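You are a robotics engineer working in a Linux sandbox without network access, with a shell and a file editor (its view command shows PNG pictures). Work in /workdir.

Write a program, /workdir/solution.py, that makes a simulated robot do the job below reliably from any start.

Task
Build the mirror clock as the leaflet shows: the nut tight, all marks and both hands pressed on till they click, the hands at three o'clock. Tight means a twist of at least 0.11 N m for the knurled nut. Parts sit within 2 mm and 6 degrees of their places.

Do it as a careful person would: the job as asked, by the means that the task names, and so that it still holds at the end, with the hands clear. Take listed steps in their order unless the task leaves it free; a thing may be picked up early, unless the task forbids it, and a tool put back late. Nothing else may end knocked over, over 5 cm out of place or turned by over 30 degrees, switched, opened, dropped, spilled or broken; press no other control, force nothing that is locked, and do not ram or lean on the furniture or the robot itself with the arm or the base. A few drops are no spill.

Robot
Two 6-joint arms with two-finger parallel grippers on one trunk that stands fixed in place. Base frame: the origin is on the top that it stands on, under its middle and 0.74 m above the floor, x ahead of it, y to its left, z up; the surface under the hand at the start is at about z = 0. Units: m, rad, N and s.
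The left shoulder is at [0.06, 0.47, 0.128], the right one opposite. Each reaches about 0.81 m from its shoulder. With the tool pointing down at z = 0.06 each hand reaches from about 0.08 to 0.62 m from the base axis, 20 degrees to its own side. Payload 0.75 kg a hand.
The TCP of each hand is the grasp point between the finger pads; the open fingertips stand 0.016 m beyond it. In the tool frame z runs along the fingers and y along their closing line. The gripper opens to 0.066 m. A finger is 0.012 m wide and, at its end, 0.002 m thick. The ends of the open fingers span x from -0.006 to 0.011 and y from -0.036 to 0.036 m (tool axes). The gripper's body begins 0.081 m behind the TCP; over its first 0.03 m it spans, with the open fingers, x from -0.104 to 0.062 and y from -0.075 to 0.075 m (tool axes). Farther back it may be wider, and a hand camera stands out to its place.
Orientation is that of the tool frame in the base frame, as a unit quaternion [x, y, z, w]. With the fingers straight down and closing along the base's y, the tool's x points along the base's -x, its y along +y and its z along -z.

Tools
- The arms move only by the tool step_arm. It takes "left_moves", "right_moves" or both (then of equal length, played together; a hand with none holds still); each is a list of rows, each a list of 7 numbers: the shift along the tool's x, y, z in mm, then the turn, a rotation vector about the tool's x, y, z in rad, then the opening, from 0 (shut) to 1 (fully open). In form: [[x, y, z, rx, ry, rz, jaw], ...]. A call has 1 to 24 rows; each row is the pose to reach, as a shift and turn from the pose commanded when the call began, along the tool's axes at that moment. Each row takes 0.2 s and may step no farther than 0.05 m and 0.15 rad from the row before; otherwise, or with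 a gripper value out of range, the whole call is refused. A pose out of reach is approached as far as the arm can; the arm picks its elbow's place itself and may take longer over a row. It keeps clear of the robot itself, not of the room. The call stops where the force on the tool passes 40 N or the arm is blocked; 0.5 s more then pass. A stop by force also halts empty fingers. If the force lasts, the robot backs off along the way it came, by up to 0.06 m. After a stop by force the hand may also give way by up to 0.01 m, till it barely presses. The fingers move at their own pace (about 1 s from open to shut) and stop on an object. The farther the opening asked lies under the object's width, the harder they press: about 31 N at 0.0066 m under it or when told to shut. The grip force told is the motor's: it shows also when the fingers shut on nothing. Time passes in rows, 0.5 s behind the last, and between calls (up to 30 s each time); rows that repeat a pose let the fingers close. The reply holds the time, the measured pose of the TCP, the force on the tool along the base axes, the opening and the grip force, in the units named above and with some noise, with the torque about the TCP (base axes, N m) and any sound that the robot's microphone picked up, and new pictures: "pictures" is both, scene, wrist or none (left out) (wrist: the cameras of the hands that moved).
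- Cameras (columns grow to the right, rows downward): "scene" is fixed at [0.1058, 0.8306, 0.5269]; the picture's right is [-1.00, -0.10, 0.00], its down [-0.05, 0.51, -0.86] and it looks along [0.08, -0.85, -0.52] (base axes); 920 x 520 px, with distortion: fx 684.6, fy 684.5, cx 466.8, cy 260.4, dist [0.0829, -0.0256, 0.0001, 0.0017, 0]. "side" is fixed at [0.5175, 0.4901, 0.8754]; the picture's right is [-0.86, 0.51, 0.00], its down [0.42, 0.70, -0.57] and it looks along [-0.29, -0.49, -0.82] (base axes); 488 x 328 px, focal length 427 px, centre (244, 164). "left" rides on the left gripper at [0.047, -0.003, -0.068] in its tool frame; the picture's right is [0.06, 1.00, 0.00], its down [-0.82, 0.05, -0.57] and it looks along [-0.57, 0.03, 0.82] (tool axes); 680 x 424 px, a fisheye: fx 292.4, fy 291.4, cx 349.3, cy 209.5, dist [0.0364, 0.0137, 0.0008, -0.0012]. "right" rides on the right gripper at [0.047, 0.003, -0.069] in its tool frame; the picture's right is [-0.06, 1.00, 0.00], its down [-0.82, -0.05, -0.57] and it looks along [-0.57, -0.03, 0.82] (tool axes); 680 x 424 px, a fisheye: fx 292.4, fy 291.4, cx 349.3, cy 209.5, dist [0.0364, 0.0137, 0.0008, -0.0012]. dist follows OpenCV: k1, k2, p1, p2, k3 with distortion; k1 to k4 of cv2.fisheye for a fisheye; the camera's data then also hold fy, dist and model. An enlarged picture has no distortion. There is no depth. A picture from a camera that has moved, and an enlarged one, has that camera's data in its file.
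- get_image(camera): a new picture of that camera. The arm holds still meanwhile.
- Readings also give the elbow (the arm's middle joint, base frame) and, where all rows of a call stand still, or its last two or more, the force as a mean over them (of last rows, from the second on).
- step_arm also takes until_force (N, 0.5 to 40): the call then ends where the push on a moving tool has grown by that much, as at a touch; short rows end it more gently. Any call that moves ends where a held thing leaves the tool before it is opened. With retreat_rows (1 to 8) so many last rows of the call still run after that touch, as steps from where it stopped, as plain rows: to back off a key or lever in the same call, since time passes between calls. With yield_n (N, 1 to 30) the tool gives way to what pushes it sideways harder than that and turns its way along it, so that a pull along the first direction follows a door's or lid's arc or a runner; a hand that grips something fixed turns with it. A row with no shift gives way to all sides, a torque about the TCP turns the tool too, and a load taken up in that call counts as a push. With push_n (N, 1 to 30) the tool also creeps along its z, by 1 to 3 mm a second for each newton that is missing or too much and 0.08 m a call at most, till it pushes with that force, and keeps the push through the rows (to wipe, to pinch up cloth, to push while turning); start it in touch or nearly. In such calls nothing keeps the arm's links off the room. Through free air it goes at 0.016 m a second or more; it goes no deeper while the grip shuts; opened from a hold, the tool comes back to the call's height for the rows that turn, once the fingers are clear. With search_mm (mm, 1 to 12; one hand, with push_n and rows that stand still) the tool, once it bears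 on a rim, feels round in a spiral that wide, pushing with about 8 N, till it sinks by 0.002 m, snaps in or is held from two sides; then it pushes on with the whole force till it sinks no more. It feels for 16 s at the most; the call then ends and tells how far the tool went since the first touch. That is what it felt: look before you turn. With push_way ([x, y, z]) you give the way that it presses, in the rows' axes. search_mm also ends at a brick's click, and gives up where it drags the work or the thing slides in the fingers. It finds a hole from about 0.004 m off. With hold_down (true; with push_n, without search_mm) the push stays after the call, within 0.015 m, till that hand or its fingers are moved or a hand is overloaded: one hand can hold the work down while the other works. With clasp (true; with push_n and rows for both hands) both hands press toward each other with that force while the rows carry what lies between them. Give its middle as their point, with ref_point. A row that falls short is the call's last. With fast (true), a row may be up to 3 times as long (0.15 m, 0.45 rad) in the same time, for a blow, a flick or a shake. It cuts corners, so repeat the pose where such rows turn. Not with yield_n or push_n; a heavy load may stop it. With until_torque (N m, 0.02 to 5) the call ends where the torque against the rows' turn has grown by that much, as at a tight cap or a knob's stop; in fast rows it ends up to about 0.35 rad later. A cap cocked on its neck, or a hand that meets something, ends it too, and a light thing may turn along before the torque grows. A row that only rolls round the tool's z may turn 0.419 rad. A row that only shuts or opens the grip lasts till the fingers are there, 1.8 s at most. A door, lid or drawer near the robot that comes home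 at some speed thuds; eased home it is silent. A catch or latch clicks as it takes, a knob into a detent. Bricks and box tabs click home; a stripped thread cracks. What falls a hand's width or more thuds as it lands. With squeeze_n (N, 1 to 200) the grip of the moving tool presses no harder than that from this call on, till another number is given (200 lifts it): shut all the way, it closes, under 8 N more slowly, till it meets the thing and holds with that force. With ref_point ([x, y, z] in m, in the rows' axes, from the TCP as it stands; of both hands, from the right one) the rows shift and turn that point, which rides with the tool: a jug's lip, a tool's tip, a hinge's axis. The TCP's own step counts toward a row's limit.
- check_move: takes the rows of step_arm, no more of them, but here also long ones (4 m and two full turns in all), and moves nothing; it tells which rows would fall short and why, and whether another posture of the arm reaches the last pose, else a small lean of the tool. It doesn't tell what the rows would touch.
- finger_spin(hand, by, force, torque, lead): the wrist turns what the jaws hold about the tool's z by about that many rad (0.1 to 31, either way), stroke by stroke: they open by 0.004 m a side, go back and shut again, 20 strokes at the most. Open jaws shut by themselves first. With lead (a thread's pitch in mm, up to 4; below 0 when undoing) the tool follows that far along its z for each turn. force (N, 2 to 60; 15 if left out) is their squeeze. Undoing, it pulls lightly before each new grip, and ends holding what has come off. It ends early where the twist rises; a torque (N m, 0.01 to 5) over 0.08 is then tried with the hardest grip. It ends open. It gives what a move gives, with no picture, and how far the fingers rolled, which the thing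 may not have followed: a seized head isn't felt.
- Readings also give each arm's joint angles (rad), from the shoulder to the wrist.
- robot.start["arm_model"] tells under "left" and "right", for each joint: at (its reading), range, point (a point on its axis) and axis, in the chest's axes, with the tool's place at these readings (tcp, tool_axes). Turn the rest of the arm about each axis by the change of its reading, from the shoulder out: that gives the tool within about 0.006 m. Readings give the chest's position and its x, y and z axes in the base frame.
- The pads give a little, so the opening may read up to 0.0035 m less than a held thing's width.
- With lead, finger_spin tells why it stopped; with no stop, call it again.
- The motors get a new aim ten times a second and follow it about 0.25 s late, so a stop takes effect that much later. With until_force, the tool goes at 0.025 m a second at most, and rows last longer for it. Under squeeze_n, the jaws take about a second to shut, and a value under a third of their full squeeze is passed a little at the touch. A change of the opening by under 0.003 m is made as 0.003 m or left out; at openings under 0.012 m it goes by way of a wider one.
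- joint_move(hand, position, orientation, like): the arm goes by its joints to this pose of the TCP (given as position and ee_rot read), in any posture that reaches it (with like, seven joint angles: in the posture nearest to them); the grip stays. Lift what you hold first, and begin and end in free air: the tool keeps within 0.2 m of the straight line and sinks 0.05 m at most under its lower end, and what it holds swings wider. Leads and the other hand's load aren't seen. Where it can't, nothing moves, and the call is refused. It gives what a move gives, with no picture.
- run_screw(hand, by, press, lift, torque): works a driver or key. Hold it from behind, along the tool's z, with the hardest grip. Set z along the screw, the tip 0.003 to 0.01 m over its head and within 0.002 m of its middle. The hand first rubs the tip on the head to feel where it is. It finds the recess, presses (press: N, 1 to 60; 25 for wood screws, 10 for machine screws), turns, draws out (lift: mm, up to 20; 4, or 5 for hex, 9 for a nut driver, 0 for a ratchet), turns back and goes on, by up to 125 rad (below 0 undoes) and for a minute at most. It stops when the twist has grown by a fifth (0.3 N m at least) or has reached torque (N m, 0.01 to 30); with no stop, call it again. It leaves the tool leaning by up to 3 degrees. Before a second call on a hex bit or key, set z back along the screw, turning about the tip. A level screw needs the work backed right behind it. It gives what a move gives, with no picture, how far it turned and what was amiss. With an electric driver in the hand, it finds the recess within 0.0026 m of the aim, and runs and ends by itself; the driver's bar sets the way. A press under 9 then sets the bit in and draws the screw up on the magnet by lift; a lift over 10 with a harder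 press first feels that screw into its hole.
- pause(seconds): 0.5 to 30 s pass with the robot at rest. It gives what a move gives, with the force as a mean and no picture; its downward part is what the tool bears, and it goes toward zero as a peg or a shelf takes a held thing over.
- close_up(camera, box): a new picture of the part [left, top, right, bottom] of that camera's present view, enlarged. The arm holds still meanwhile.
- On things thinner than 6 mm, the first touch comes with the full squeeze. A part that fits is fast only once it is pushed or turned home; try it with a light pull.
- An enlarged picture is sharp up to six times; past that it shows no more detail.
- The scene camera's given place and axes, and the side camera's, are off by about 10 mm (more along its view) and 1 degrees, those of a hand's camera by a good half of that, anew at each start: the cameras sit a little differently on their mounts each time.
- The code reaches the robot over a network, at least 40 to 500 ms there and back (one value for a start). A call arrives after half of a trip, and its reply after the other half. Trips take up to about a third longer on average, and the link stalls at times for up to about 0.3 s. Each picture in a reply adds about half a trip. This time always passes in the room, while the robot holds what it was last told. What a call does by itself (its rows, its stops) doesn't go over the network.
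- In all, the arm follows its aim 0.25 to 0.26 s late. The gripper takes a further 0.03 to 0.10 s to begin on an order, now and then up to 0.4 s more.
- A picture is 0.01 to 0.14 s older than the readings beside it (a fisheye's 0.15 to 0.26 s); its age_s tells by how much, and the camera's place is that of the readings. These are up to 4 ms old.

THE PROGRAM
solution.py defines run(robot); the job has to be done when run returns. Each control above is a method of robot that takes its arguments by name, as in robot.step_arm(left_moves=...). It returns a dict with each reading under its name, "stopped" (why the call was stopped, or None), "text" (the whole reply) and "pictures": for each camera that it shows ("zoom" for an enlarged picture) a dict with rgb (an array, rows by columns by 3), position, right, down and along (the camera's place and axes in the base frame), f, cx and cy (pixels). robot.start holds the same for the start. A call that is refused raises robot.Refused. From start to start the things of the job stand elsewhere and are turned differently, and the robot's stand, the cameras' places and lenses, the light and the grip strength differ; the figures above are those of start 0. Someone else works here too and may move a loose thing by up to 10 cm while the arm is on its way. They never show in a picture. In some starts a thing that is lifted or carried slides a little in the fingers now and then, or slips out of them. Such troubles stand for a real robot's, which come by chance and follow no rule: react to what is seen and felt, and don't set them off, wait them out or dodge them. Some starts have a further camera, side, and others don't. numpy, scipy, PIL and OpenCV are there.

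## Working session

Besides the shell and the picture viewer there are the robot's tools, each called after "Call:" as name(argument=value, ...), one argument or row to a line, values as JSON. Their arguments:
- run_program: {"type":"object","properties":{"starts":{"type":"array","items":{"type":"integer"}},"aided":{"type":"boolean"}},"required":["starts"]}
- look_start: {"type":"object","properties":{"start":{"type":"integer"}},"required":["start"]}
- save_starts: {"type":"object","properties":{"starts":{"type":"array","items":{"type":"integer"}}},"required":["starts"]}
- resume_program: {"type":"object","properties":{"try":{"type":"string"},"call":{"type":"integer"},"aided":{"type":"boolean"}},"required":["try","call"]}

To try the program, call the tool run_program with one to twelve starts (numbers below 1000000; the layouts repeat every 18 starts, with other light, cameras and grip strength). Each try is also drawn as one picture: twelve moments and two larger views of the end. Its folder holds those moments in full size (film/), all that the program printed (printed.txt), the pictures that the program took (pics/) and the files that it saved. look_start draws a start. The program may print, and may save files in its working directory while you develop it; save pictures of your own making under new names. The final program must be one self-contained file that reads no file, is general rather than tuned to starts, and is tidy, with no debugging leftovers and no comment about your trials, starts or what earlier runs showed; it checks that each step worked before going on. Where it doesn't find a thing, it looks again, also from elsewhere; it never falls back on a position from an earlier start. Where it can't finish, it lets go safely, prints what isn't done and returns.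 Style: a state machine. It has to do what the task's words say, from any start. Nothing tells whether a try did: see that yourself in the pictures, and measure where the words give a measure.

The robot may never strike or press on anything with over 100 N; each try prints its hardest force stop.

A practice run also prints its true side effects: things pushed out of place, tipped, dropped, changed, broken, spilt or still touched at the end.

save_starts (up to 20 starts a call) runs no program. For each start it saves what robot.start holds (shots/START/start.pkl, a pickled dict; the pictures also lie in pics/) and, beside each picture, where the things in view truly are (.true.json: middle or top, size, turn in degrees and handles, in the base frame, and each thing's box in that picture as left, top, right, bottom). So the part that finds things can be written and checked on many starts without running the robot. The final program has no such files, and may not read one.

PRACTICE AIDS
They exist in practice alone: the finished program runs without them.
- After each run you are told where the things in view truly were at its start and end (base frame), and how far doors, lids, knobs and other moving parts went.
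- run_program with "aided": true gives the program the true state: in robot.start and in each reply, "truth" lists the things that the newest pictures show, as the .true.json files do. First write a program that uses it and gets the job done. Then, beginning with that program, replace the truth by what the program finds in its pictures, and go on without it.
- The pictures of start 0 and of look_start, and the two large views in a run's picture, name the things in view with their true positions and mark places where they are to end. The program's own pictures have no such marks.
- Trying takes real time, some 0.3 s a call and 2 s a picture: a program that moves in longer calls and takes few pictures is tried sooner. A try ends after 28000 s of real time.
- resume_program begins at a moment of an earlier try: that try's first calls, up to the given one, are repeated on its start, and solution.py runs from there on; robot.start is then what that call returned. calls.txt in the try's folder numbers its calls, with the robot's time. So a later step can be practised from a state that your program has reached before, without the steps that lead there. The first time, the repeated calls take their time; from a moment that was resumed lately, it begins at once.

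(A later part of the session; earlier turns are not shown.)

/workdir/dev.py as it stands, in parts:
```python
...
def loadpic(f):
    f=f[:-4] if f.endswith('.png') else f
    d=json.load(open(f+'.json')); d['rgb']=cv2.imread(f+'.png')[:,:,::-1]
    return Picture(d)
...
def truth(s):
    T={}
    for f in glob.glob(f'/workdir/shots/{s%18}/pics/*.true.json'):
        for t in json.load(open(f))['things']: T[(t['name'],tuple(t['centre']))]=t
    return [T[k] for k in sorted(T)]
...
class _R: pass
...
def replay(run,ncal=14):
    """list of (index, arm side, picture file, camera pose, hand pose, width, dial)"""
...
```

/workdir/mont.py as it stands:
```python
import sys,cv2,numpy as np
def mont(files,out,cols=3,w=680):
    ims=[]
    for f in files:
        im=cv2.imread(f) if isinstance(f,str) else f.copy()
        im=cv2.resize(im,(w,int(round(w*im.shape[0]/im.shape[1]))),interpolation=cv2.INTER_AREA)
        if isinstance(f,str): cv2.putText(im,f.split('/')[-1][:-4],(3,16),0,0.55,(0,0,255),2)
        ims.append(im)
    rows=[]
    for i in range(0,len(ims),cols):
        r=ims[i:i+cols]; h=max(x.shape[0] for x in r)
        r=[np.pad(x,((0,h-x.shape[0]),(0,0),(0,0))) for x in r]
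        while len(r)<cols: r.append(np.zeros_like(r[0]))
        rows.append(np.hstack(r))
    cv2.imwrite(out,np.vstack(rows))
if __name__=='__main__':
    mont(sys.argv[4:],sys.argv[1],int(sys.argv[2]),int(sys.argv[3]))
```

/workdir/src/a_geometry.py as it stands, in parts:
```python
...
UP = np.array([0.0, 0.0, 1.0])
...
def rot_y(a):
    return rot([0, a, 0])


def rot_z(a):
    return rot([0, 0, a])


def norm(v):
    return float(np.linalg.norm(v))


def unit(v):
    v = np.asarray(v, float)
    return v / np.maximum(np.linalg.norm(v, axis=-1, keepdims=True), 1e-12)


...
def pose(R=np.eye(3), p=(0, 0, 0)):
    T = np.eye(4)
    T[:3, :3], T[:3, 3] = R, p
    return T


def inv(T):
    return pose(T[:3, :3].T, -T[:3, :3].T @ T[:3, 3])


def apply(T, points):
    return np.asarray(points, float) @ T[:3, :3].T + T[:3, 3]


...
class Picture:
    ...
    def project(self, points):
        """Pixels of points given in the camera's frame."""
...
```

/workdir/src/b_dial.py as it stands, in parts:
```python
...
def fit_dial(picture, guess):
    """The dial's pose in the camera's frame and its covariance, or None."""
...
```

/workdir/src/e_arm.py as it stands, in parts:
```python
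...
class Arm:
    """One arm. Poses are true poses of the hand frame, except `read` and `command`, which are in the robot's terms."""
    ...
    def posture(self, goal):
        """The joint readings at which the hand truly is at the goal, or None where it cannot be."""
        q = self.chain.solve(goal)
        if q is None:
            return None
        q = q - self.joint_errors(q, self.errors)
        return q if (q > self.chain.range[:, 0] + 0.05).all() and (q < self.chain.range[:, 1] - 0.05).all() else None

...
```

```bash
cd /workdir && cat dev.py devrobot.py xbase.py bx.sh e4.py t15.py; ls runs; ls runs/009*/pics | head -80
```

```text
import sys,glob,json,pickle,os
import numpy as np, cv2
from scipy.optimize import least_squares
from scipy.spatial import cKDTree
np.set_printoptions(precision=4,suppress=True,linewidth=170)
for _f in sorted(glob.glob('/workdir/src/[a-y]_*.py')): exec(compile(open(_f).read(),_f,'exec'))
from mont import mont
def loadpic(f):
    f=f[:-4] if f.endswith('.png') else f
    d=json.load(open(f+'.json')); d['rgb']=cv2.imread(f+'.png')[:,:,::-1]
    return Picture(d)
def rectify(pic,cam,z,cx,cy,half=0.125,res=0.00025):
    n=int(2*half/res); g=(np.arange(n)-(n-1)/2)*res
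    P=np.stack(np.broadcast_arrays(cx-g[:,None],cy-g[None,:],z),-1)
    uv=pic.project(apply(inv(cam),P)).astype(np.float32)
    return cv2.remap(pic.rgb,uv[...,0],uv[...,1],cv2.INTER_CUBIC)
def truth(s):
    T={}
    for f in glob.glob(f'/workdir/shots/{s%18}/pics/*.true.json'):
        for t in json.load(open(f))['things']: T[(t['name'],tuple(t['centre']))]=t
    return [T[k] for k in sorted(T)]
def calls(run):
    out=[]; f=open(f'/workdir/runs/{run}/calls.pkl','rb')
    pics=sorted(x for x in glob.glob(f'/workdir/runs/{run}/pics/*.png') if not os.path.basename(x).startswith('000_'))
    pics.sort(key=lambda x:int(os.path.basename(x).split('_')[0]))
    k=0
    while True:
        try: c=pickle.load(f)
        except EOFError: break
        if c[0]!='start':
            for n in c[2]['pictures']:
                if k<len(pics): c[2]['pictures'][n]['file']=pics[k]
                k+=1
        out.append(c)
    return out
def picof(r):
    d=dict(list(r['pictures'].values())[0]); d['rgb']=cv2.imread(d['file'])[:,:,::-1]; return Picture(d)
def readpose(r,side): return pose(Rotation.from_quat(r[side+'_ee_rot']).as_matrix(),r[side+'_position'])
class _R: pass
def withrgb(r):
    for d in r['pictures'].values():
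        if 'file' in d and 'rgb' not in d: d['rgb']=cv2.imread(d['file'])[:,:,::-1]
    return r
def replay(run,ncal=14):
    """list of (index, arm side, picture file, camera pose, hand pose, width, dial)"""
    cache=f'/workdir/my/replay_{run}.pkl'
    if os.path.exists(cache): return pickle.load(open(cache,'rb'))
    C=calls(run); r=_R(); r.start=C[0][2]
    for s in('left','right'): r.start['pictures'][s]['file']=f'/workdir/runs/{run}/pics/000_{s}.png'
    withrgb(r.start); arms={s:Arm(r,s) for s in('left','right')}; cal=Calibration(list(arms.values()))
    def see(a):
        p=a.picture; cam=a.camera(p); f=fit_dial(p,inv(cam)@cal.dial) if cal.views[a] else None
        if f is None:
            D=spot_dial(p,cam)
            if D is None: return
            if cal.dial is None: cal.begin(pose(rot_z(yaw_of(D)),[*D[:2,3],DIAL_Z]))
            f=fit_dial(p,inv(cam)@D)
        if f is not None: cal.add(a,p,f[0],f[1])
    for a in arms.values(): a.seen_mount,a.mount_spread=fit_mount(a.picture,a.nominal_mount(),a.width); a.mount=a.seen_mount
    for a in arms.values(): see(a)
    out=[]
    for i,(n,kw,rep) in enumerate(C[1:],1):
        if 'left_position' in rep:
            if rep['pictures']: withrgb(rep)
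            for a in arms.values():
                a.take(rep)
                if a.picture is not None and i<ncal: see(a)
        for k,d in rep['pictures'].items():
            side=kw.get('camera',k)
            if side in arms:
                a=arms[side]; p=Picture(dict(d,rgb=np.zeros((2,2,3),np.uint8))); d.pop('rgb',None)
                out.append(dict(i=i,side=side,file=d['file'],cam=a.camera(p),hand=a.hand,width=a.width,dial=cal.dial,zoom=k=='zoom',mount=a.mount))
    pickle.dump(out,open(cache,'wb')); return out
def grid(im,half,res,step=0.005):
    im=im.copy(); n=im.shape[0]
    for k in range(-int(half/step),int(half/step)+1):
        u=int(round((n-1)/2+k*step/res)); c=(255,0,255) if k==0 else (0,255,255)
        for v in range(0,n,6): im[v,min(u,n-1)]=c; im[min(u,n-1),v]=c
    return im
def drawfit(F,kind,T,label='',size=420):
    im=np.ascontiguousarray(F.picture.rgb[:,:,::-1]); P,N,c=F.outline(kind,T)
    for u in F.pixels(T,P): cv2.circle(im,tuple(np.round(u*8).astype(int)),12,(255,0,255),-1,cv2.LINE_AA,3)
    cv2.putText(im,label,(5,30),0,0.9,(0,0,0),5); cv2.putText(im,label,(5,30),0,0.9,(255,255,255),2)
    return im
def locate(F,cam,kinds,place,n=4):
    best=None
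    for b in sorted(find_blobs(F.picture,cam,place[2]),key=lambda b:norm(b.place-place)):
        ks=[k for k in b.kinds() if k in kinds]
        for k in ks:
            for T in guess_poses(k,b,F.picture,cam,n):
                T,s=F.refine(k,T,lambda T:np.zeros(0))
                if best is None or s>best[2]: best=(k,T,s)
        if ks: break
    return best
BYNAME={'centre rosette':ROSETTE,'hour hand':HOUR_HAND,'minute hand':MINUTE_HAND,'knurled nut':NUT,'red diamond mark':RED,'yellow round mark':YELLOW,'green round mark':GREEN}


# ---- development wrapper (not part of the final program)
import pickle as _pk, time as _tm, traceback as _tb
np.set_printoptions(precision=4,suppress=True,linewidth=200)
_LOG=open('log.txt','w',buffering=1)
def say(*a):
    print(*[np.round(x,4) if isinstance(x,(np.ndarray,float)) else x for x in a],file=_LOG)
def mm(x): return np.round(np.asarray(x)*1000,1)
class Recorder:
    def __init__(s,robot):
        s._r=robot; s.start=robot.start; s.Refused=robot.Refused; s._f=open('calls.pkl','wb'); s.n=0; s.npic=0; s.truth=robot.start.get('truth'); s.t=0
        _pk.dump(('start',{},s._strip(robot.start)),s._f)
    def _strip(s,r):
        r=dict(r); r['pictures']={k:{a:b for a,b in v.items() if a!='rgb'} for k,v in r.get('pictures',{}).items()}
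        return r
    def __getattr__(s,name):
        def call(**kw):
            s.n+=1
            r=getattr(s._r,name)(**kw)
            s.npic+=len(r.get('pictures',{}))
            if r.get('truth'): s.truth=r['truth']
            _pk.dump((name,kw,s._strip(r)),s._f); s._f.flush()
            side=kw.get('hand') or ('left' if 'left_moves' in kw else 'right' if 'right_moves' in kw else None)
            if side and 'time_s' in r:
                s.t=r['time_s']
                extra=[l for l in r['text'].split('\n') if l and not l.startswith(('left_','right_','chest','time_s')) and 'joints allow' not in l]
                opts={k:v for k,v in kw.items() if not k.endswith('_moves') and k not in('hand','pictures','position','orientation')}
                say(f"  [{s.n} {name[:5]} {side[0]} t{r['time_s']:.0f} n{len(kw.get(side+'_moves',[]))}"+(f" pic{s.npic}" if r.get('pictures') else '')+']',opts or '',mm(r[side+'_position']),'F',r[side+'_ft_force'],'w',r[side+'_width'],r[side+'_gripper_force'],r['stopped'] or '',extra or '')
            elif r.get('pictures'): say(f"  [{s.n} {name} pic{s.npic}]")
            return r
        return call
def guarded(f):
    def run(robot):
        try: f(Recorder(robot))
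        except Exception: say(_tb.format_exc()); print(_tb.format_exc()[-600:])
    return run

def flat(x,y,z,yaw): return pose(rot_z(yaw),[x,y,z])
def lifted(T,h): return pose(p=[0,0,h])@T
class X:
    def __init__(s,robot):
        s.robot=robot; s.arms=[Arm(robot,n) for n in('left','right')]; s.cal=Calibration(s.arms); s.L,s.R=s.arms
        for a in s.arms:
            a.seen_mount,a.mount_spread=fit_mount(a.picture,a.nominal_mount(),a.width); a.mount=a.seen_mount
        for a in s.arms: s.see(a,a.picture)
    def see(s,a,p):
        cam=a.camera(p); f=None
        if len(s.cal.views[a])>=1: f=fit_dial(p,inv(cam)@s.cal.dial)
        if f is None and p.fisheye:
            D=spot_dial(p,cam)
            if D is None: return None
            if s.cal.dial is None: s.cal.begin(pose(rot_z(yaw_of(D)),[*D[:2,3],DIAL_Z]))
            f=fit_dial(p,inv(cam)@D)
        if f is None: say('no dial'); return None
        e=untwist(inv(s.cal.dial)@cam@f[0]); s.cal.add(a,p,f[0],f[1])
        say('dial pred',mm(e),'n',f[2],'dial',mm(s.cal.dial[:3,3]),round(yaw_of(s.cal.dial),3),mm(a.errors))
        return s.cal.dial@inv(f[0])
    def sync(s,a,T):
        q=a.posture(T); c=a.chain.forward(q-a.lag(q,np.zeros(6))); t=c@inv(HAND)
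        a.take(s.robot.joint_move(hand=a.side,position=t[:3,3].tolist(),orientation=Rotation.from_matrix(t[:3,:3]).as_quat().tolist())); a.command=c
    def park(s,a):
        p=[0.27,a.sign*0.36,0.17]; a.go(flat(*p,a.chain.bearing(p)),via=[lifted(a.hand,max(0,0.12-a.hand[2,3]))])
    def calibrate(s,a):
        for k,(back,side,h,head,lean) in enumerate([(0.06,0,0.14,0,0),(0.05,0.04,0.12,-1.1,0),(0.14,0,0.12,0,-0.35),(0.05,-0.04,0.12,1.1,0)]):
            D=s.cal.dial[:3,3]; b=a.chain.bearing(D); r=min(a.chain.span(D)-back,0.51)
            p=a.chain.shoulder+rot_z(b)@[r,side,0]; T=flat(p[0],p[1],h,b+head)@pose(rot_y(lean))
            if k==0: s.sync(a,a.hand)
            a.go(T,look=True); s.see(a,a.picture)
    def zoom(s,a,point,half):
        p=a.picture or Picture(s.robot.get_image(camera=a.side)['pictures'][a.side]); c=apply(inv(a.camera(p)),point); u=p.project(c); r=half*p.f[0]/norm(c)
        return Picture(s.robot.close_up(camera=a.side,box=[int(u[0]-r),int(u[1]-r),int(u[0]+r),int(u[1]+r)])['pictures']['zoom'])
#!/bin/bash
# experiment build: library + dev wrapper + given files
cd /workdir; cat src/[a-y]_*.py devrobot.py "$@" > solution.py; python3 -m py_compile solution.py
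@guarded
def run(robot):
    T0=robot.start['truth']; x=X(robot)
    x.park(x.L); x.calibrate(x.R); x.park(x.R); x.calibrate(x.L); x.park(x.L)
    for a,hours in ((x.L,(7,11,8,10)),(x.R,(5,1,4,2))):
        for t in T0:
            if 'mark' in t['name'] or t['centre'][1]*a.sign<0: continue
            c=np.array(t['centre']); say('=====',t)
            for head,lean in ((0,0),(1.5,0),(-1.2,-0.5)):
                G=flat(*c,a.chain.bearing(c)+head)@pose(rot_y(lean))@pose(p=[-0.012,0,0.05])
                a.go(G,opening=0.066,via=[lifted(a.hand,max(0,0.11-a.hand[2,3]))],look=True); x.zoom(a,c,0.05 if 'hand' in t['name'] else 0.035)
        c=x.cal.dial[:3,3]+[0,0,0.02]; say('spindle')
        for head,lean in ((0,-0.5),(0.8,-0.2)):
            G=flat(*c,a.chain.bearing(c)+head)@pose(rot_y(lean))@pose(p=[-0.03,0,0.045])
            a.go(G,via=[lifted(a.hand,max(0,0.13-a.hand[2,3]))],look=True); x.see(a,a.picture); x.zoom(a,c,0.03)
        marks=[t for t in T0 if 'round' in t['name'] and t['centre'][1]*a.sign>0.08 and t['tilt']==0]
        for k,(t,hour) in enumerate(zip(marks,hours)):
            say('=====',t,hour)
            c=np.array(t['centre']); yaw=a.chain.bearing(c); G=flat(*c,yaw)
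            a.go(lifted(G,0.008),opening=0.04,via=[lifted(a.hand,max(0,0.1-a.hand[2,3])),lifted(G,0.09),lifted(G,0.03)],squeeze_n=200); a.settle(lifted(G,0.001),0.0015)
            a.play([a.command],opening=0)
            S=x.cal.dial@socket_pose(hour); p=S[:3,3]; H=flat(*p,a.chain.bearing(p))
            a.go(lifted(H,0.02),via=[lifted(G,0.08),lifted(H,0.07),lifted(H,0.03)],look=True); x.see(a,a.picture)
            S=x.cal.dial@socket_pose(hour); p=S[:3,3]; H=flat(*p,a.chain.bearing(p))
            a.settle(lifted(H,0.012),0.0008); a.correct(a.miss(lifted(H,0.007)),False); say('hand-socket',mm(a.miss(H)))
            for f in ((2,) if k==1 else (2,5,8,11,14,17)):
                a.bear(H,f); say('f',f,'hand-socket',mm(-a.miss(H)))
                if -a.miss(H)[2]<0.005: break
            a.bear(H,0); a.play([a.command],opening=0.032,look=True); x.zoom(a,p,0.025)
            say('pull test')
            a.play([a.command],opening=0,squeeze_n=2); a.go(lifted(H,0.025),shift=0.005,look=True); x.zoom(a,p,0.025)
            say([u for u in robot.truth if norm(np.array(u['centre'])-p)<0.035],'socket',mm(S[:3,3]))
            if a.width>0.015:
                a.settle(lifted(H,0.012),0.0008); a.correct(a.miss(lifted(H,0.007)),False); a.play([a.command],opening=0.032); a.go(lifted(H,0.025))
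                a.play([a.command],opening=0.011,squeeze_n=200); a.settle(lifted(H,0.016),0.0008);a.correct(a.miss(lifted(H,0.013)),False)
                for f in (2,5,8,11,14,17,20):
                    a.bear(H,f); say('f',f,'hand-socket',mm(-a.miss(H)))
                a.go(lifted(H,0.03),look=True); x.zoom(a,p,0.025)
        x.park(a)
from dev import *
import time
ims=[]
for run,s in(('009_start0',0),('009_start12',12),('008_start0',0)):
  for r in replay(run):
    if not r['zoom']: continue
    p=loadpic(r['file']); aim=p.on_plane(r['cam'],[[340,340]],0.013)[0]
    t=min(truth(s),key=lambda t:norm(np.array(t['centre'])-aim))
    if norm(np.array(t['centre'])-aim)>0.012: continue
    k=BYNAME[t['name']]; F=Fitter(p,r['mount'],r['width']); t0=time.time()
    b=locate(F,r['cam'],[k],np.array(t['centre']))
    if b is None: print(r['file'],'none'); ims.append(p.rgb[:,:,::-1]); continue
    W=r['cam']@b[1]; print(run[4:],r['i'],k.name,'score %.2f'%b[2],'pos',(W[:3,3]*1000).round(1),'tilt %.1f yaw %.1f'%(np.degrees(tilt_of(W)),np.degrees(yaw_of(W))),t['centre'],t['yaw'],'%.1fs'%(time.time()-t0))
    ims.append(drawfit(F,k,b[1],f"{r['i']} {b[2]:.2f}"))
mont([ims[i] for i in(0,2,3,5,6,7,8,9,11,17,19,26)],'my/m.jpg',4,450)
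002_start0
003_start0
004_start0
004_start4
004_start7
005_start0
005_start12
005_start16
005_start5
006_start0
006_start5
007_start0
008_start0
009_start0
009_start12
runs/009_start0/pics:
000_left.json
000_left.png
000_right.json
000_right.png
000_scene.json
000_scene.png
000_side.json
000_side.png
003_right.json
003_right.png
005_right.json
005_right.png
006_right.json
006_right.png
008_right.json
008_right.png
012_left.json
012_left.png
013_left.json
013_left.png
015_left.json
015_left.png
016_left.json
016_left.png
019_left.json
019_left.png
021_zoom.json
021_zoom.png
022_left.json
022_left.png
023_zoom.json
023_zoom.png
024_left.json
024_left.png
026_zoom.json
026_zoom.png
027_left.json
027_left.png
028_zoom.json
028_zoom.png
029_left.json
029_left.png
031_zoom.json
031_zoom.png
032_left.json
032_left.png
034_zoom.json
034_zoom.png
035_left.json
035_left.png
036_zoom.json
036_zoom.png
037_left.json
037_left.png
039_zoom.json
039_zoom.png
045_left.json
045_left.png
055_left.json
055_left.png
056_zoom.json
056_zoom.png
058_left.json
058_left.png
060_zoom.json
060_zoom.png
079_left.json
079_left.png
080_zoom.json
080_zoom.png
086_left.json
086_left.png
093_left.json
093_left.png
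094_zoom.json
094_zoom.png
097_left.json
097_left.png
098_zoom.json
```

View /workdir/start0/pics/000_side.png

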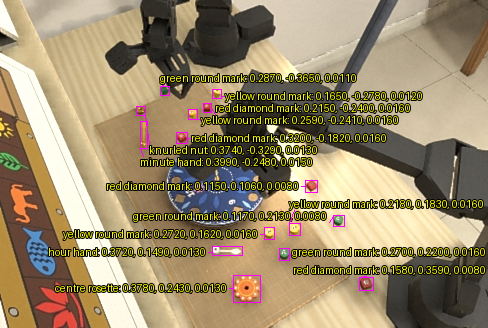

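View /workdir/start0/pics/000_scene.png

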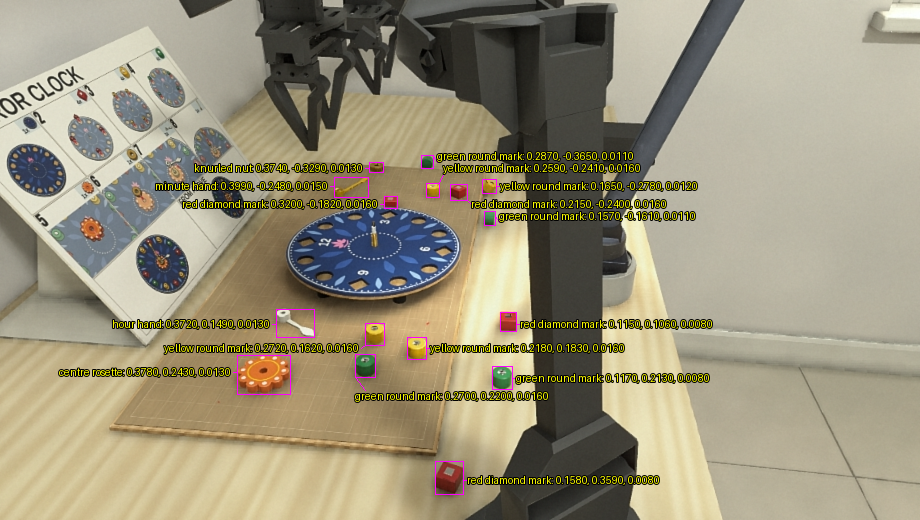

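```bash
cd /workdir && python3 -c "
from dev import *
print(truth(0)[0]); print([t for t in truth(0) if 'mark' not in t['name']])
for s in range(18):
    T=truth(s)
    d=[t for t in T if 'dial' in t['name'] or 'clock' in t['name']]
    print(s,len(T),[ (t['centre'][:2]) for t in d],'|',[(t['name'][:9],t['centre'],t['tilt']) for t in T if t.get('tilt',0)>3])
"
```

```text
{'name': 'centre rosette', 'centre': [0.378, 0.243, 0.013], 'size': [0.052, 0.055, 0.01], 'yaw': -49.0, 'tilt': 0, 'foot_top_z': [0.008, 0.018], 'box': [378, 105, 424, 150]}
[{'name': 'centre rosette', 'centre': [0.378, 0.243, 0.013], 'size': [0.052, 0.055, 0.01], 'yaw': -49.0, 'tilt': 0, 'foot_top_z': [0.008, 0.018], 'box': [378, 105, 424, 150]}, {'name': 'hour hand', 'centre': [0.372, 0.149, 0.013], 'size': [0.064, 0.017, 0.01], 'yaw': 147.0, 'tilt': 0, 'foot_top_z': [0.008, 0.018], 'box': [305, 96, 339, 142]}, {'name': 'knurled nut', 'centre': [0.374, -0.329, 0.013], 'size': [0.025, 0.025, 0.009], 'yaw': 102.0, 'tilt': 0, 'foot_top_z': [0.008, 0.017], 'box': [24, 125, 41, 147]}, {'name': 'minute hand', 'centre': [0.399, -0.248, 0.015], 'size': [0.017, 0.088, 0.013], 'yaw': 155.0, 'tilt': 0, 'foot_top_z': [0.008, 0.021], 'box': [46, 129, 93, 166]}]
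0 16 [] | [('green rou', [0.157, -0.161, 0.011], 90), ('green rou', [0.287, -0.365, 0.011], 90), ('yellow ro', [0.165, -0.278, 0.012], 29)]
1 16 [] | [('centre ro', [0.285, 0.342, 0.011], 13), ('green rou', [0.067, 0.326, 0.012], 35)]
2 16 [] | [('yellow ro', [0.106, -0.338, 0.011], 90), ('yellow ro', [0.115, 0.223, 0.012], 29)]
3 16 [] | [('yellow ro', [0.205, -0.36, 0.012], 28)]
4 16 [] | [('red diamo', [0.154, -0.277, 0.01], 90), ('red diamo', [0.277, 0.288, 0.013], 27)]
5 16 [] | [('centre ro', [0.352, 0.383, 0.012], 17), ('green rou', [0.166, 0.358, 0.012], 29), ('knurled n', [0.32, -0.308, 0.009], 25), ('red diamo', [0.164, 0.21, 0.011], 27)]
6 16 [] | []
7 16 [] | [('centre ro', [0.324, 0.349, 0.01], 11), ('red diamo', [0.12, -0.261, 0.014], 38), ('yellow ro', [0.129, -0.359, 0.012], 31)]
8 16 [] | [('green rou', [0.156, 0.375, 0.011], 90), ('red diamo', [0.163, -0.151, 0.012], 32), ('yellow ro', [0.165, -0.303, 0.012], 28)]
9 16 [] | []
10 16 [] | []
11 16 [] | [('green rou', [0.232, -0.467, 0.011], 90), ('knurled n', [0.334, -0.453, 0.011], 37), ('red diamo', [0.164, 0.095, 0.012], 42), ('yellow ro', [0.177, -0.465, 0.011], 90)]
12 16 [] | []
13 16 [] | [('red diamo', [0.167, -0.277, 0.013], 28)]
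14 16 [] | [('yellow ro', [0.162, -0.266, 0.011], 90)]
15 16 [] | []
16 16 [] | [('red diamo', [0.185, 0.351, 0.01], 90)]
17 16 [] | []
```

```bash
cd /workdir && python3 -c "
from dev import *
R=[r for r in replay('009_start0') if r['zoom']]
print([(r['i'],r['side'],r['file'][-12:]) for r in R])
ims=[]
for r in R:
    if r['i'] in (15,17,19,21,23,25,27,29,153,155,157,159,161,163,165,167): ims.append(cv2.imread(r['file']))
mont(ims,'my/m.jpg',4,400)
"
```

```text
[(15, 'left', '021_zoom.png'), (17, 'left', '023_zoom.png'), (19, 'left', '026_zoom.png'), (21, 'left', '028_zoom.png'), (23, 'left', '031_zoom.png'), (25, 'left', '034_zoom.png'), (27, 'left', '036_zoom.png'), (29, 'left', '039_zoom.png'), (43, 'left', '056_zoom.png'), (46, 'left', '060_zoom.png'), (63, 'left', '080_zoom.png'), (75, 'left', '094_zoom.png'), (78, 'left', '098_zoom.png'), (92, 'left', '114_zoom.png'), (95, 'left', '118_zoom.png'), (111, 'left', '136_zoom.png'), (129, 'left', '156_zoom.png'), (132, 'left', '159_zoom.png'), (150, 'left', '179_zoom.png'), (153, 'right', '183_zoom.png'), (155, 'right', '185_zoom.png'), (157, 'right', '187_zoom.png'), (159, 'right', '190_zoom.png'), (161, 'right', '192_zoom.png'), (163, 'right', '194_zoom.png'), (165, 'right', '197_zoom.png'), (167, 'right', '199_zoom.png'), (186, 'right', '220_zoom.png'), (189, 'right', '223_zoom.png'), (208, 'right', '243_zoom.png')]
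```

View /workdir/my/m.jpg

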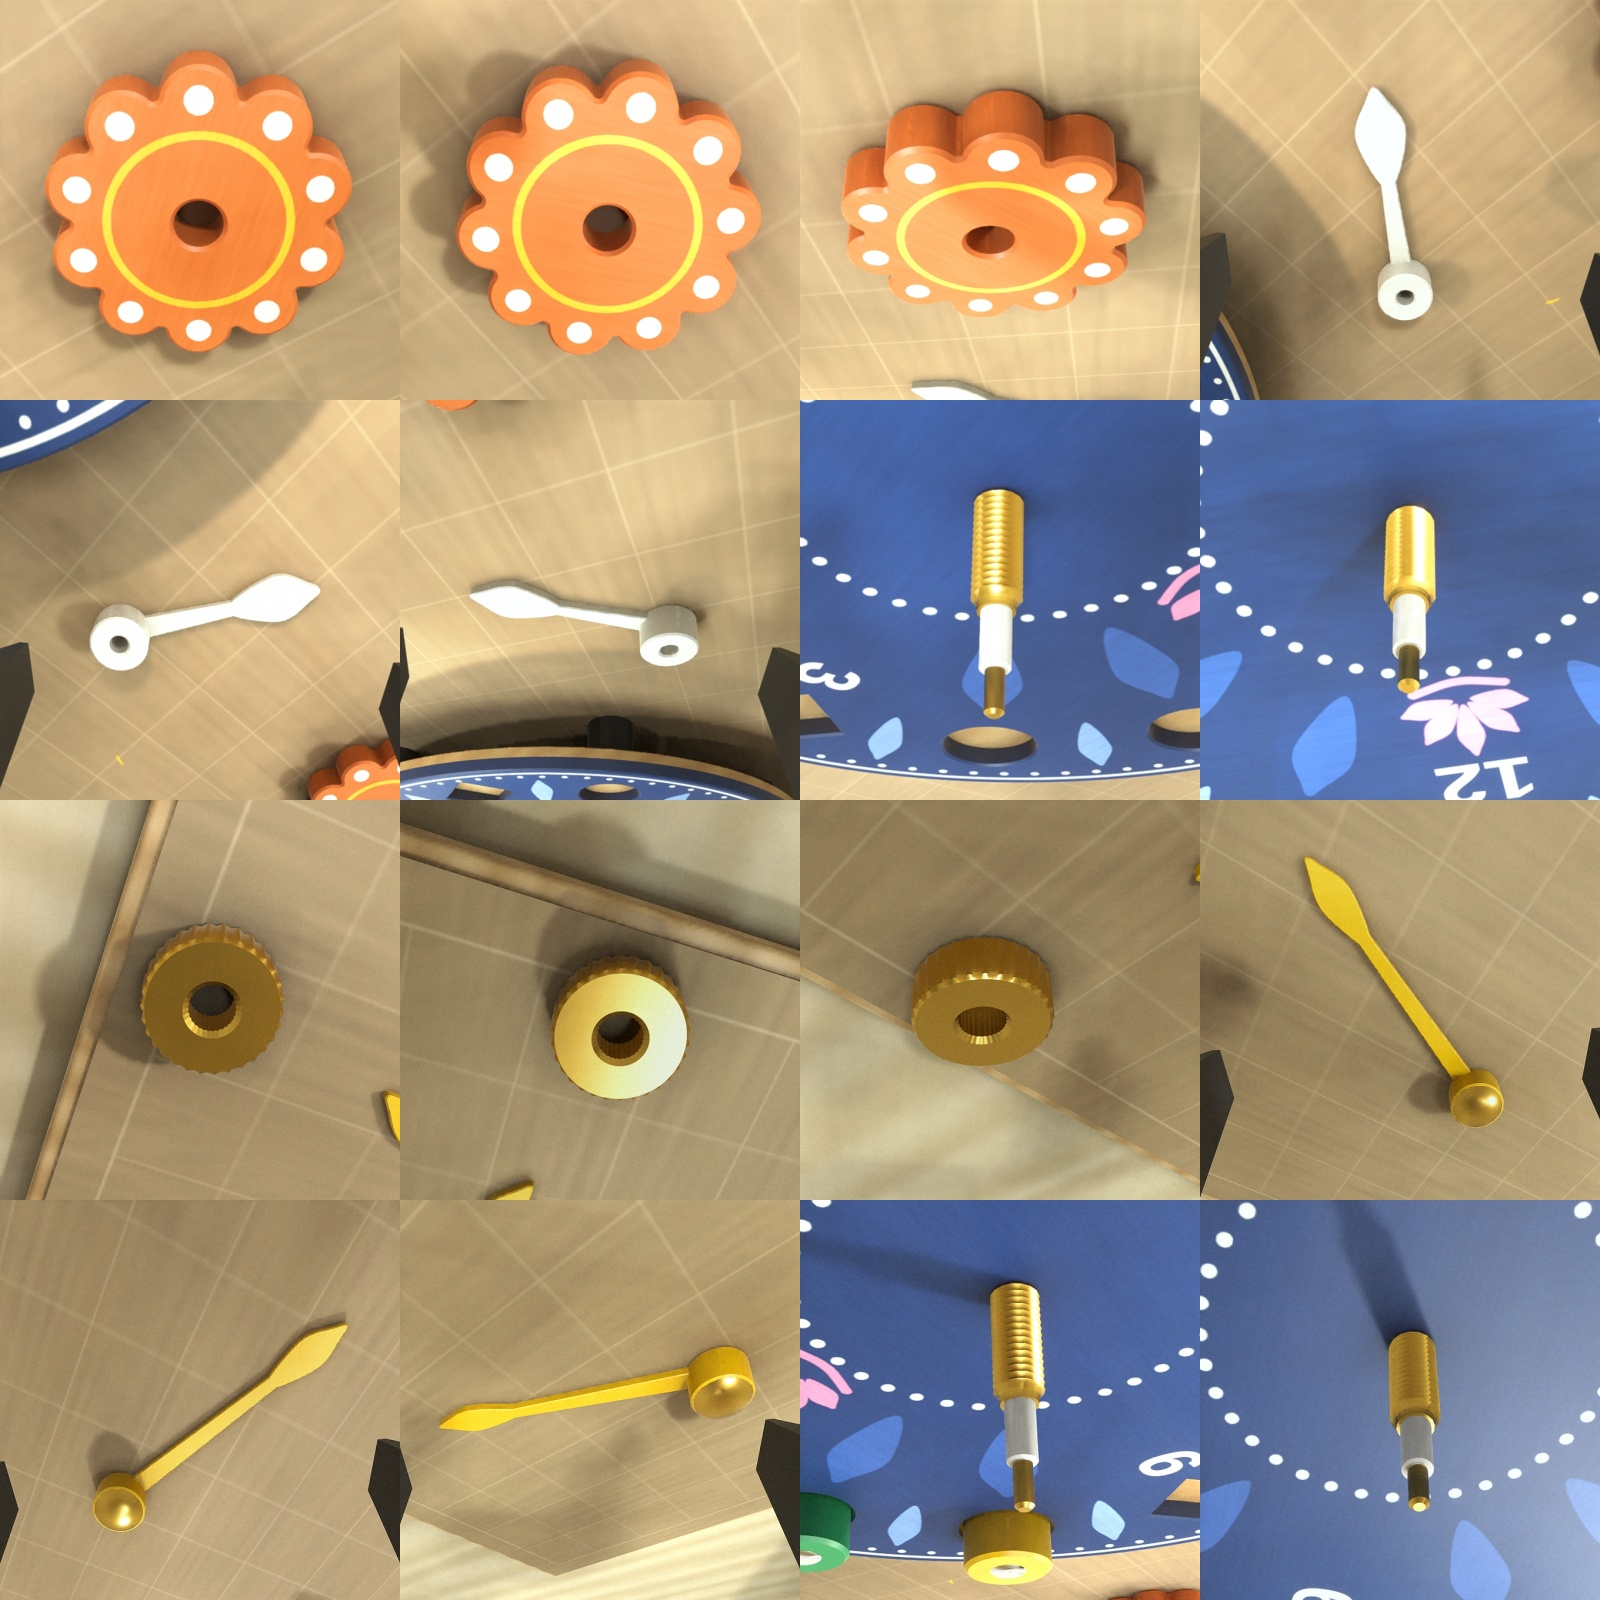

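```bash
cd /workdir && cat > t16.py <<'E'
from dev import *
ims=[]
for run in('009_start0',):
  RR=replay(run)
  for j,r in enumerate(RR):
    if r['zoom'] and r['i'] in (27,165):
        p=loadpic(r['file']); prev=RR[j-1]; pf=loadpic(prev['file'])
        f=fit_dial(pf,inv(prev['cam'])@r['dial']); D=f[0]; print(f[2],f[3],(r['cam']@D)[:3,3])
        eye=inv(D)[:3,3]; side=unit(np.cross(UP,eye))
        # rectify on the vertical plane through the axis
        res=0.00005; a=np.arange(-0.012,0.012,res); z=np.arange(0.047,-0.004,-res)
        P=a[None,:,None]*side+z[:,None,None]*UP
        uv=p.project(apply(D,P)).astype(np.float32); im=cv2.remap(p.rgb,uv[...,0],uv[...,1],cv2.INTER_CUBIC)[:,:,::-1].copy()
        for k in range(0,47):
            v=int((0.047-k/1000)/res); cv2.line(im,(0,v),(30 if k%5 else 120,v),(0,255,255),1)
            if k%5==0: cv2.putText(im,str(k),(40,v-3),0,0.6,(0,255,255),2)
        for k in range(-10,11):
            u=int((0.012+k/1000)/res); cv2.line(im,(u,0),(u,20 if k%5 else 60),(0,255,255),1)
        print('elev',np.degrees(np.arctan2(eye[2]-0.025,norm(eye[:2]))))
        ims.append(im)
cv2.imwrite('my/m.jpg',np.hstack(ims))
E
python3 t16.py
```

```text
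63 0.1348091034758499 [ 0.3064 -0.0093  0.0359]
elev 30.244395360929207
65 0.13599501339130085 [ 0.3029 -0.0068  0.0368]
elev 28.628150257103922
```

View /workdir/my/m.jpg

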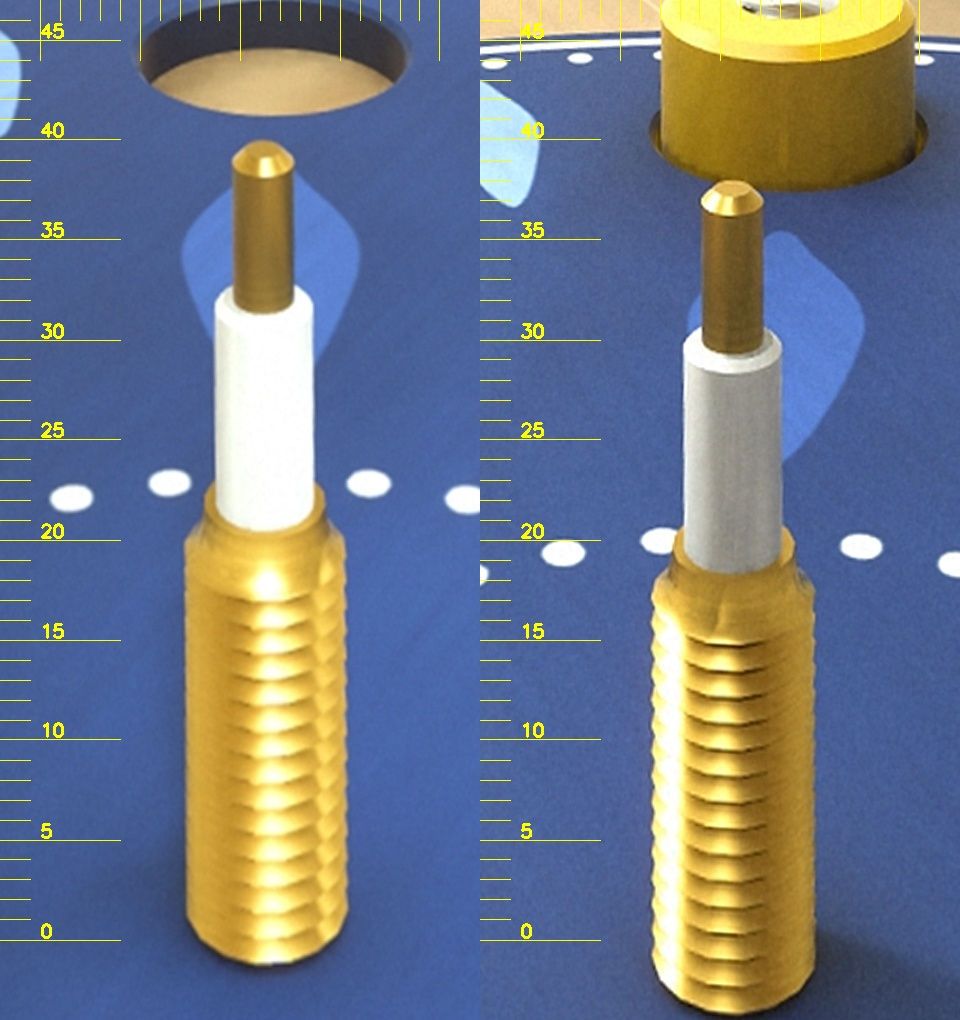

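```bash
cd /workdir
python3 -c "
from dev import *
st=pickle.load(open('shots/0/start.pkl','rb'))
r=_R(); r.start=st
for side in('left','right'):
    a=Arm(r,side); print(a.chain.range, a.chain.shoulder)
a=Arm(r,'left')
for z in (0.012,0.2):
  for span in (0.13,0.16,0.2,0.25,0.3,0.35,0.4,0.45,0.5,0.55,0.6):
    p=a.chain.shoulder*[1,1,0]+rot_z(-0.8)@[span,0,z]; row=[]
    for way in (0,np.pi/2,np.pi):
        ok=[]
        for lean in np.arange(0,1.3,0.05):
            T=pose(rot_z(-0.8+way)@rot_y(lean)@rot_z(-way),p)
            if a.posture(T) is not None: ok.append(lean)
        row.append((round(float(min(ok)),2),round(float(max(ok)),2)) if ok else None)
    print(z,span,'out/side/in',row)
"
```

```text
Traceback (most recent call last):
  File "<string>", line 4, in <module>
    r=_R(); r.start=st
      ^^
NameError: name '_R' is not defined
```

```bash
cd /workdir && sed -i 's/\b_R\b/Stub/g' dev.py && python3 -c "
from dev import *
st=pickle.load(open('shots/0/start.pkl','rb'))
r=Stub(); r.start=st
a=Arm(r,'left');print(a.chain.range.T, a.chain.shoulder)
for z in (0.012,0.2):
  for span in (0.13,0.16,0.2,0.25,0.3,0.35,0.4,0.45,0.5,0.55,0.6,0.65):
    p=a.chain.shoulder*[1,1,0]+rot_z(-0.8)@[span,0,z]; row=[]
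    for way in (0,np.pi/2,np.pi):
        ok=[]
        for lean in np.arange(0,1.3,0.05):
            T=pose(rot_z(-0.8+way)@rot_y(lean)@rot_z(-way),p)
            if a.posture(T) is not None: ok.append(lean)
        row.append((round(float(min(ok)),2),round(float(max(ok)),2)) if ok else None)
    print(z,span,'out/side/in',row)
"
```

```text
[[-3.0543 -1.8151  0.0349 -3.0543 -1.8326 -3.0543]
 [ 3.0543  1.2217  3.1067  3.0543  2.1991  3.0543]] [0.0599 0.47   0.128 ]
0.012 0.13 out/side/in [(0.0, 1.25), (0.0, 1.25), (0.0, 0.45)]
0.012 0.16 out/side/in [(0.0, 1.25), (0.0, 1.25), (0.0, 0.55)]
0.012 0.2 out/side/in [(0.0, 1.25), (0.0, 1.25), (0.0, 0.65)]
0.012 0.25 out/side/in [(0.0, 1.25), (0.0, 1.25), (0.0, 0.9)]
0.012 0.3 out/side/in [(0.0, 1.25), (0.0, 1.25), (0.0, 1.25)]
0.012 0.35 out/side/in [(0.0, 1.05), (0.0, 1.25), (0.0, 1.25)]
0.012 0.4 out/side/in [(0.0, 0.85), (0.0, 1.25), (0.0, 1.25)]
0.012 0.45 out/side/in [(0.0, 0.7), (0.0, 1.25), (0.0, 1.25)]
0.012 0.5 out/side/in [(0.0, 0.45), (0.0, 1.25), (0.0, 1.25)]
0.012 0.55 out/side/in [(0.0, 0.2), (0.0, 1.1), (0.0, 1.25)]
0.012 0.6 out/side/in [None, None, (0.05, 1.25)]
0.012 0.65 out/side/in [None, None, (0.3, 1.25)]
0.2 0.13 out/side/in [(0.0, 0.95), (0.0, 1.25), (0.0, 1.05)]
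0.2 0.16 out/side/in [(0.0, 0.9), (0.0, 1.25), (0.0, 1.2)]
0.2 0.2 out/side/in [(0.0, 0.85), (0.0, 1.25), (0.0, 1.25)]
0.2 0.25 out/side/in [(0.0, 0.75), (0.0, 1.25), (0.0, 1.25)]
0.2 0.3 out/side/in [(0.0, 0.65), (0.0, 1.25), (0.0, 1.25)]
0.2 0.35 out/side/in [(0.0, 0.55), (0.0, 1.25), (0.0, 1.25)]
0.2 0.4 out/side/in [(0.0, 0.45), (0.0, 1.25), (0.0, 1.25)]
0.2 0.45 out/side/in [(0.0, 0.3), (0.0, 1.25), (0.0, 1.25)]
0.2 0.5 out/side/in [(0.0, 0.1), (0.0, 1.25), (0.0, 1.25)]
0.2 0.55 out/side/in [None, None, (0.1, 1.25)]
0.2 0.6 out/side/in [None, None, (0.35, 1.25)]
0.2 0.65 out/side/in [None, None, (0.55, 1.25)]
```

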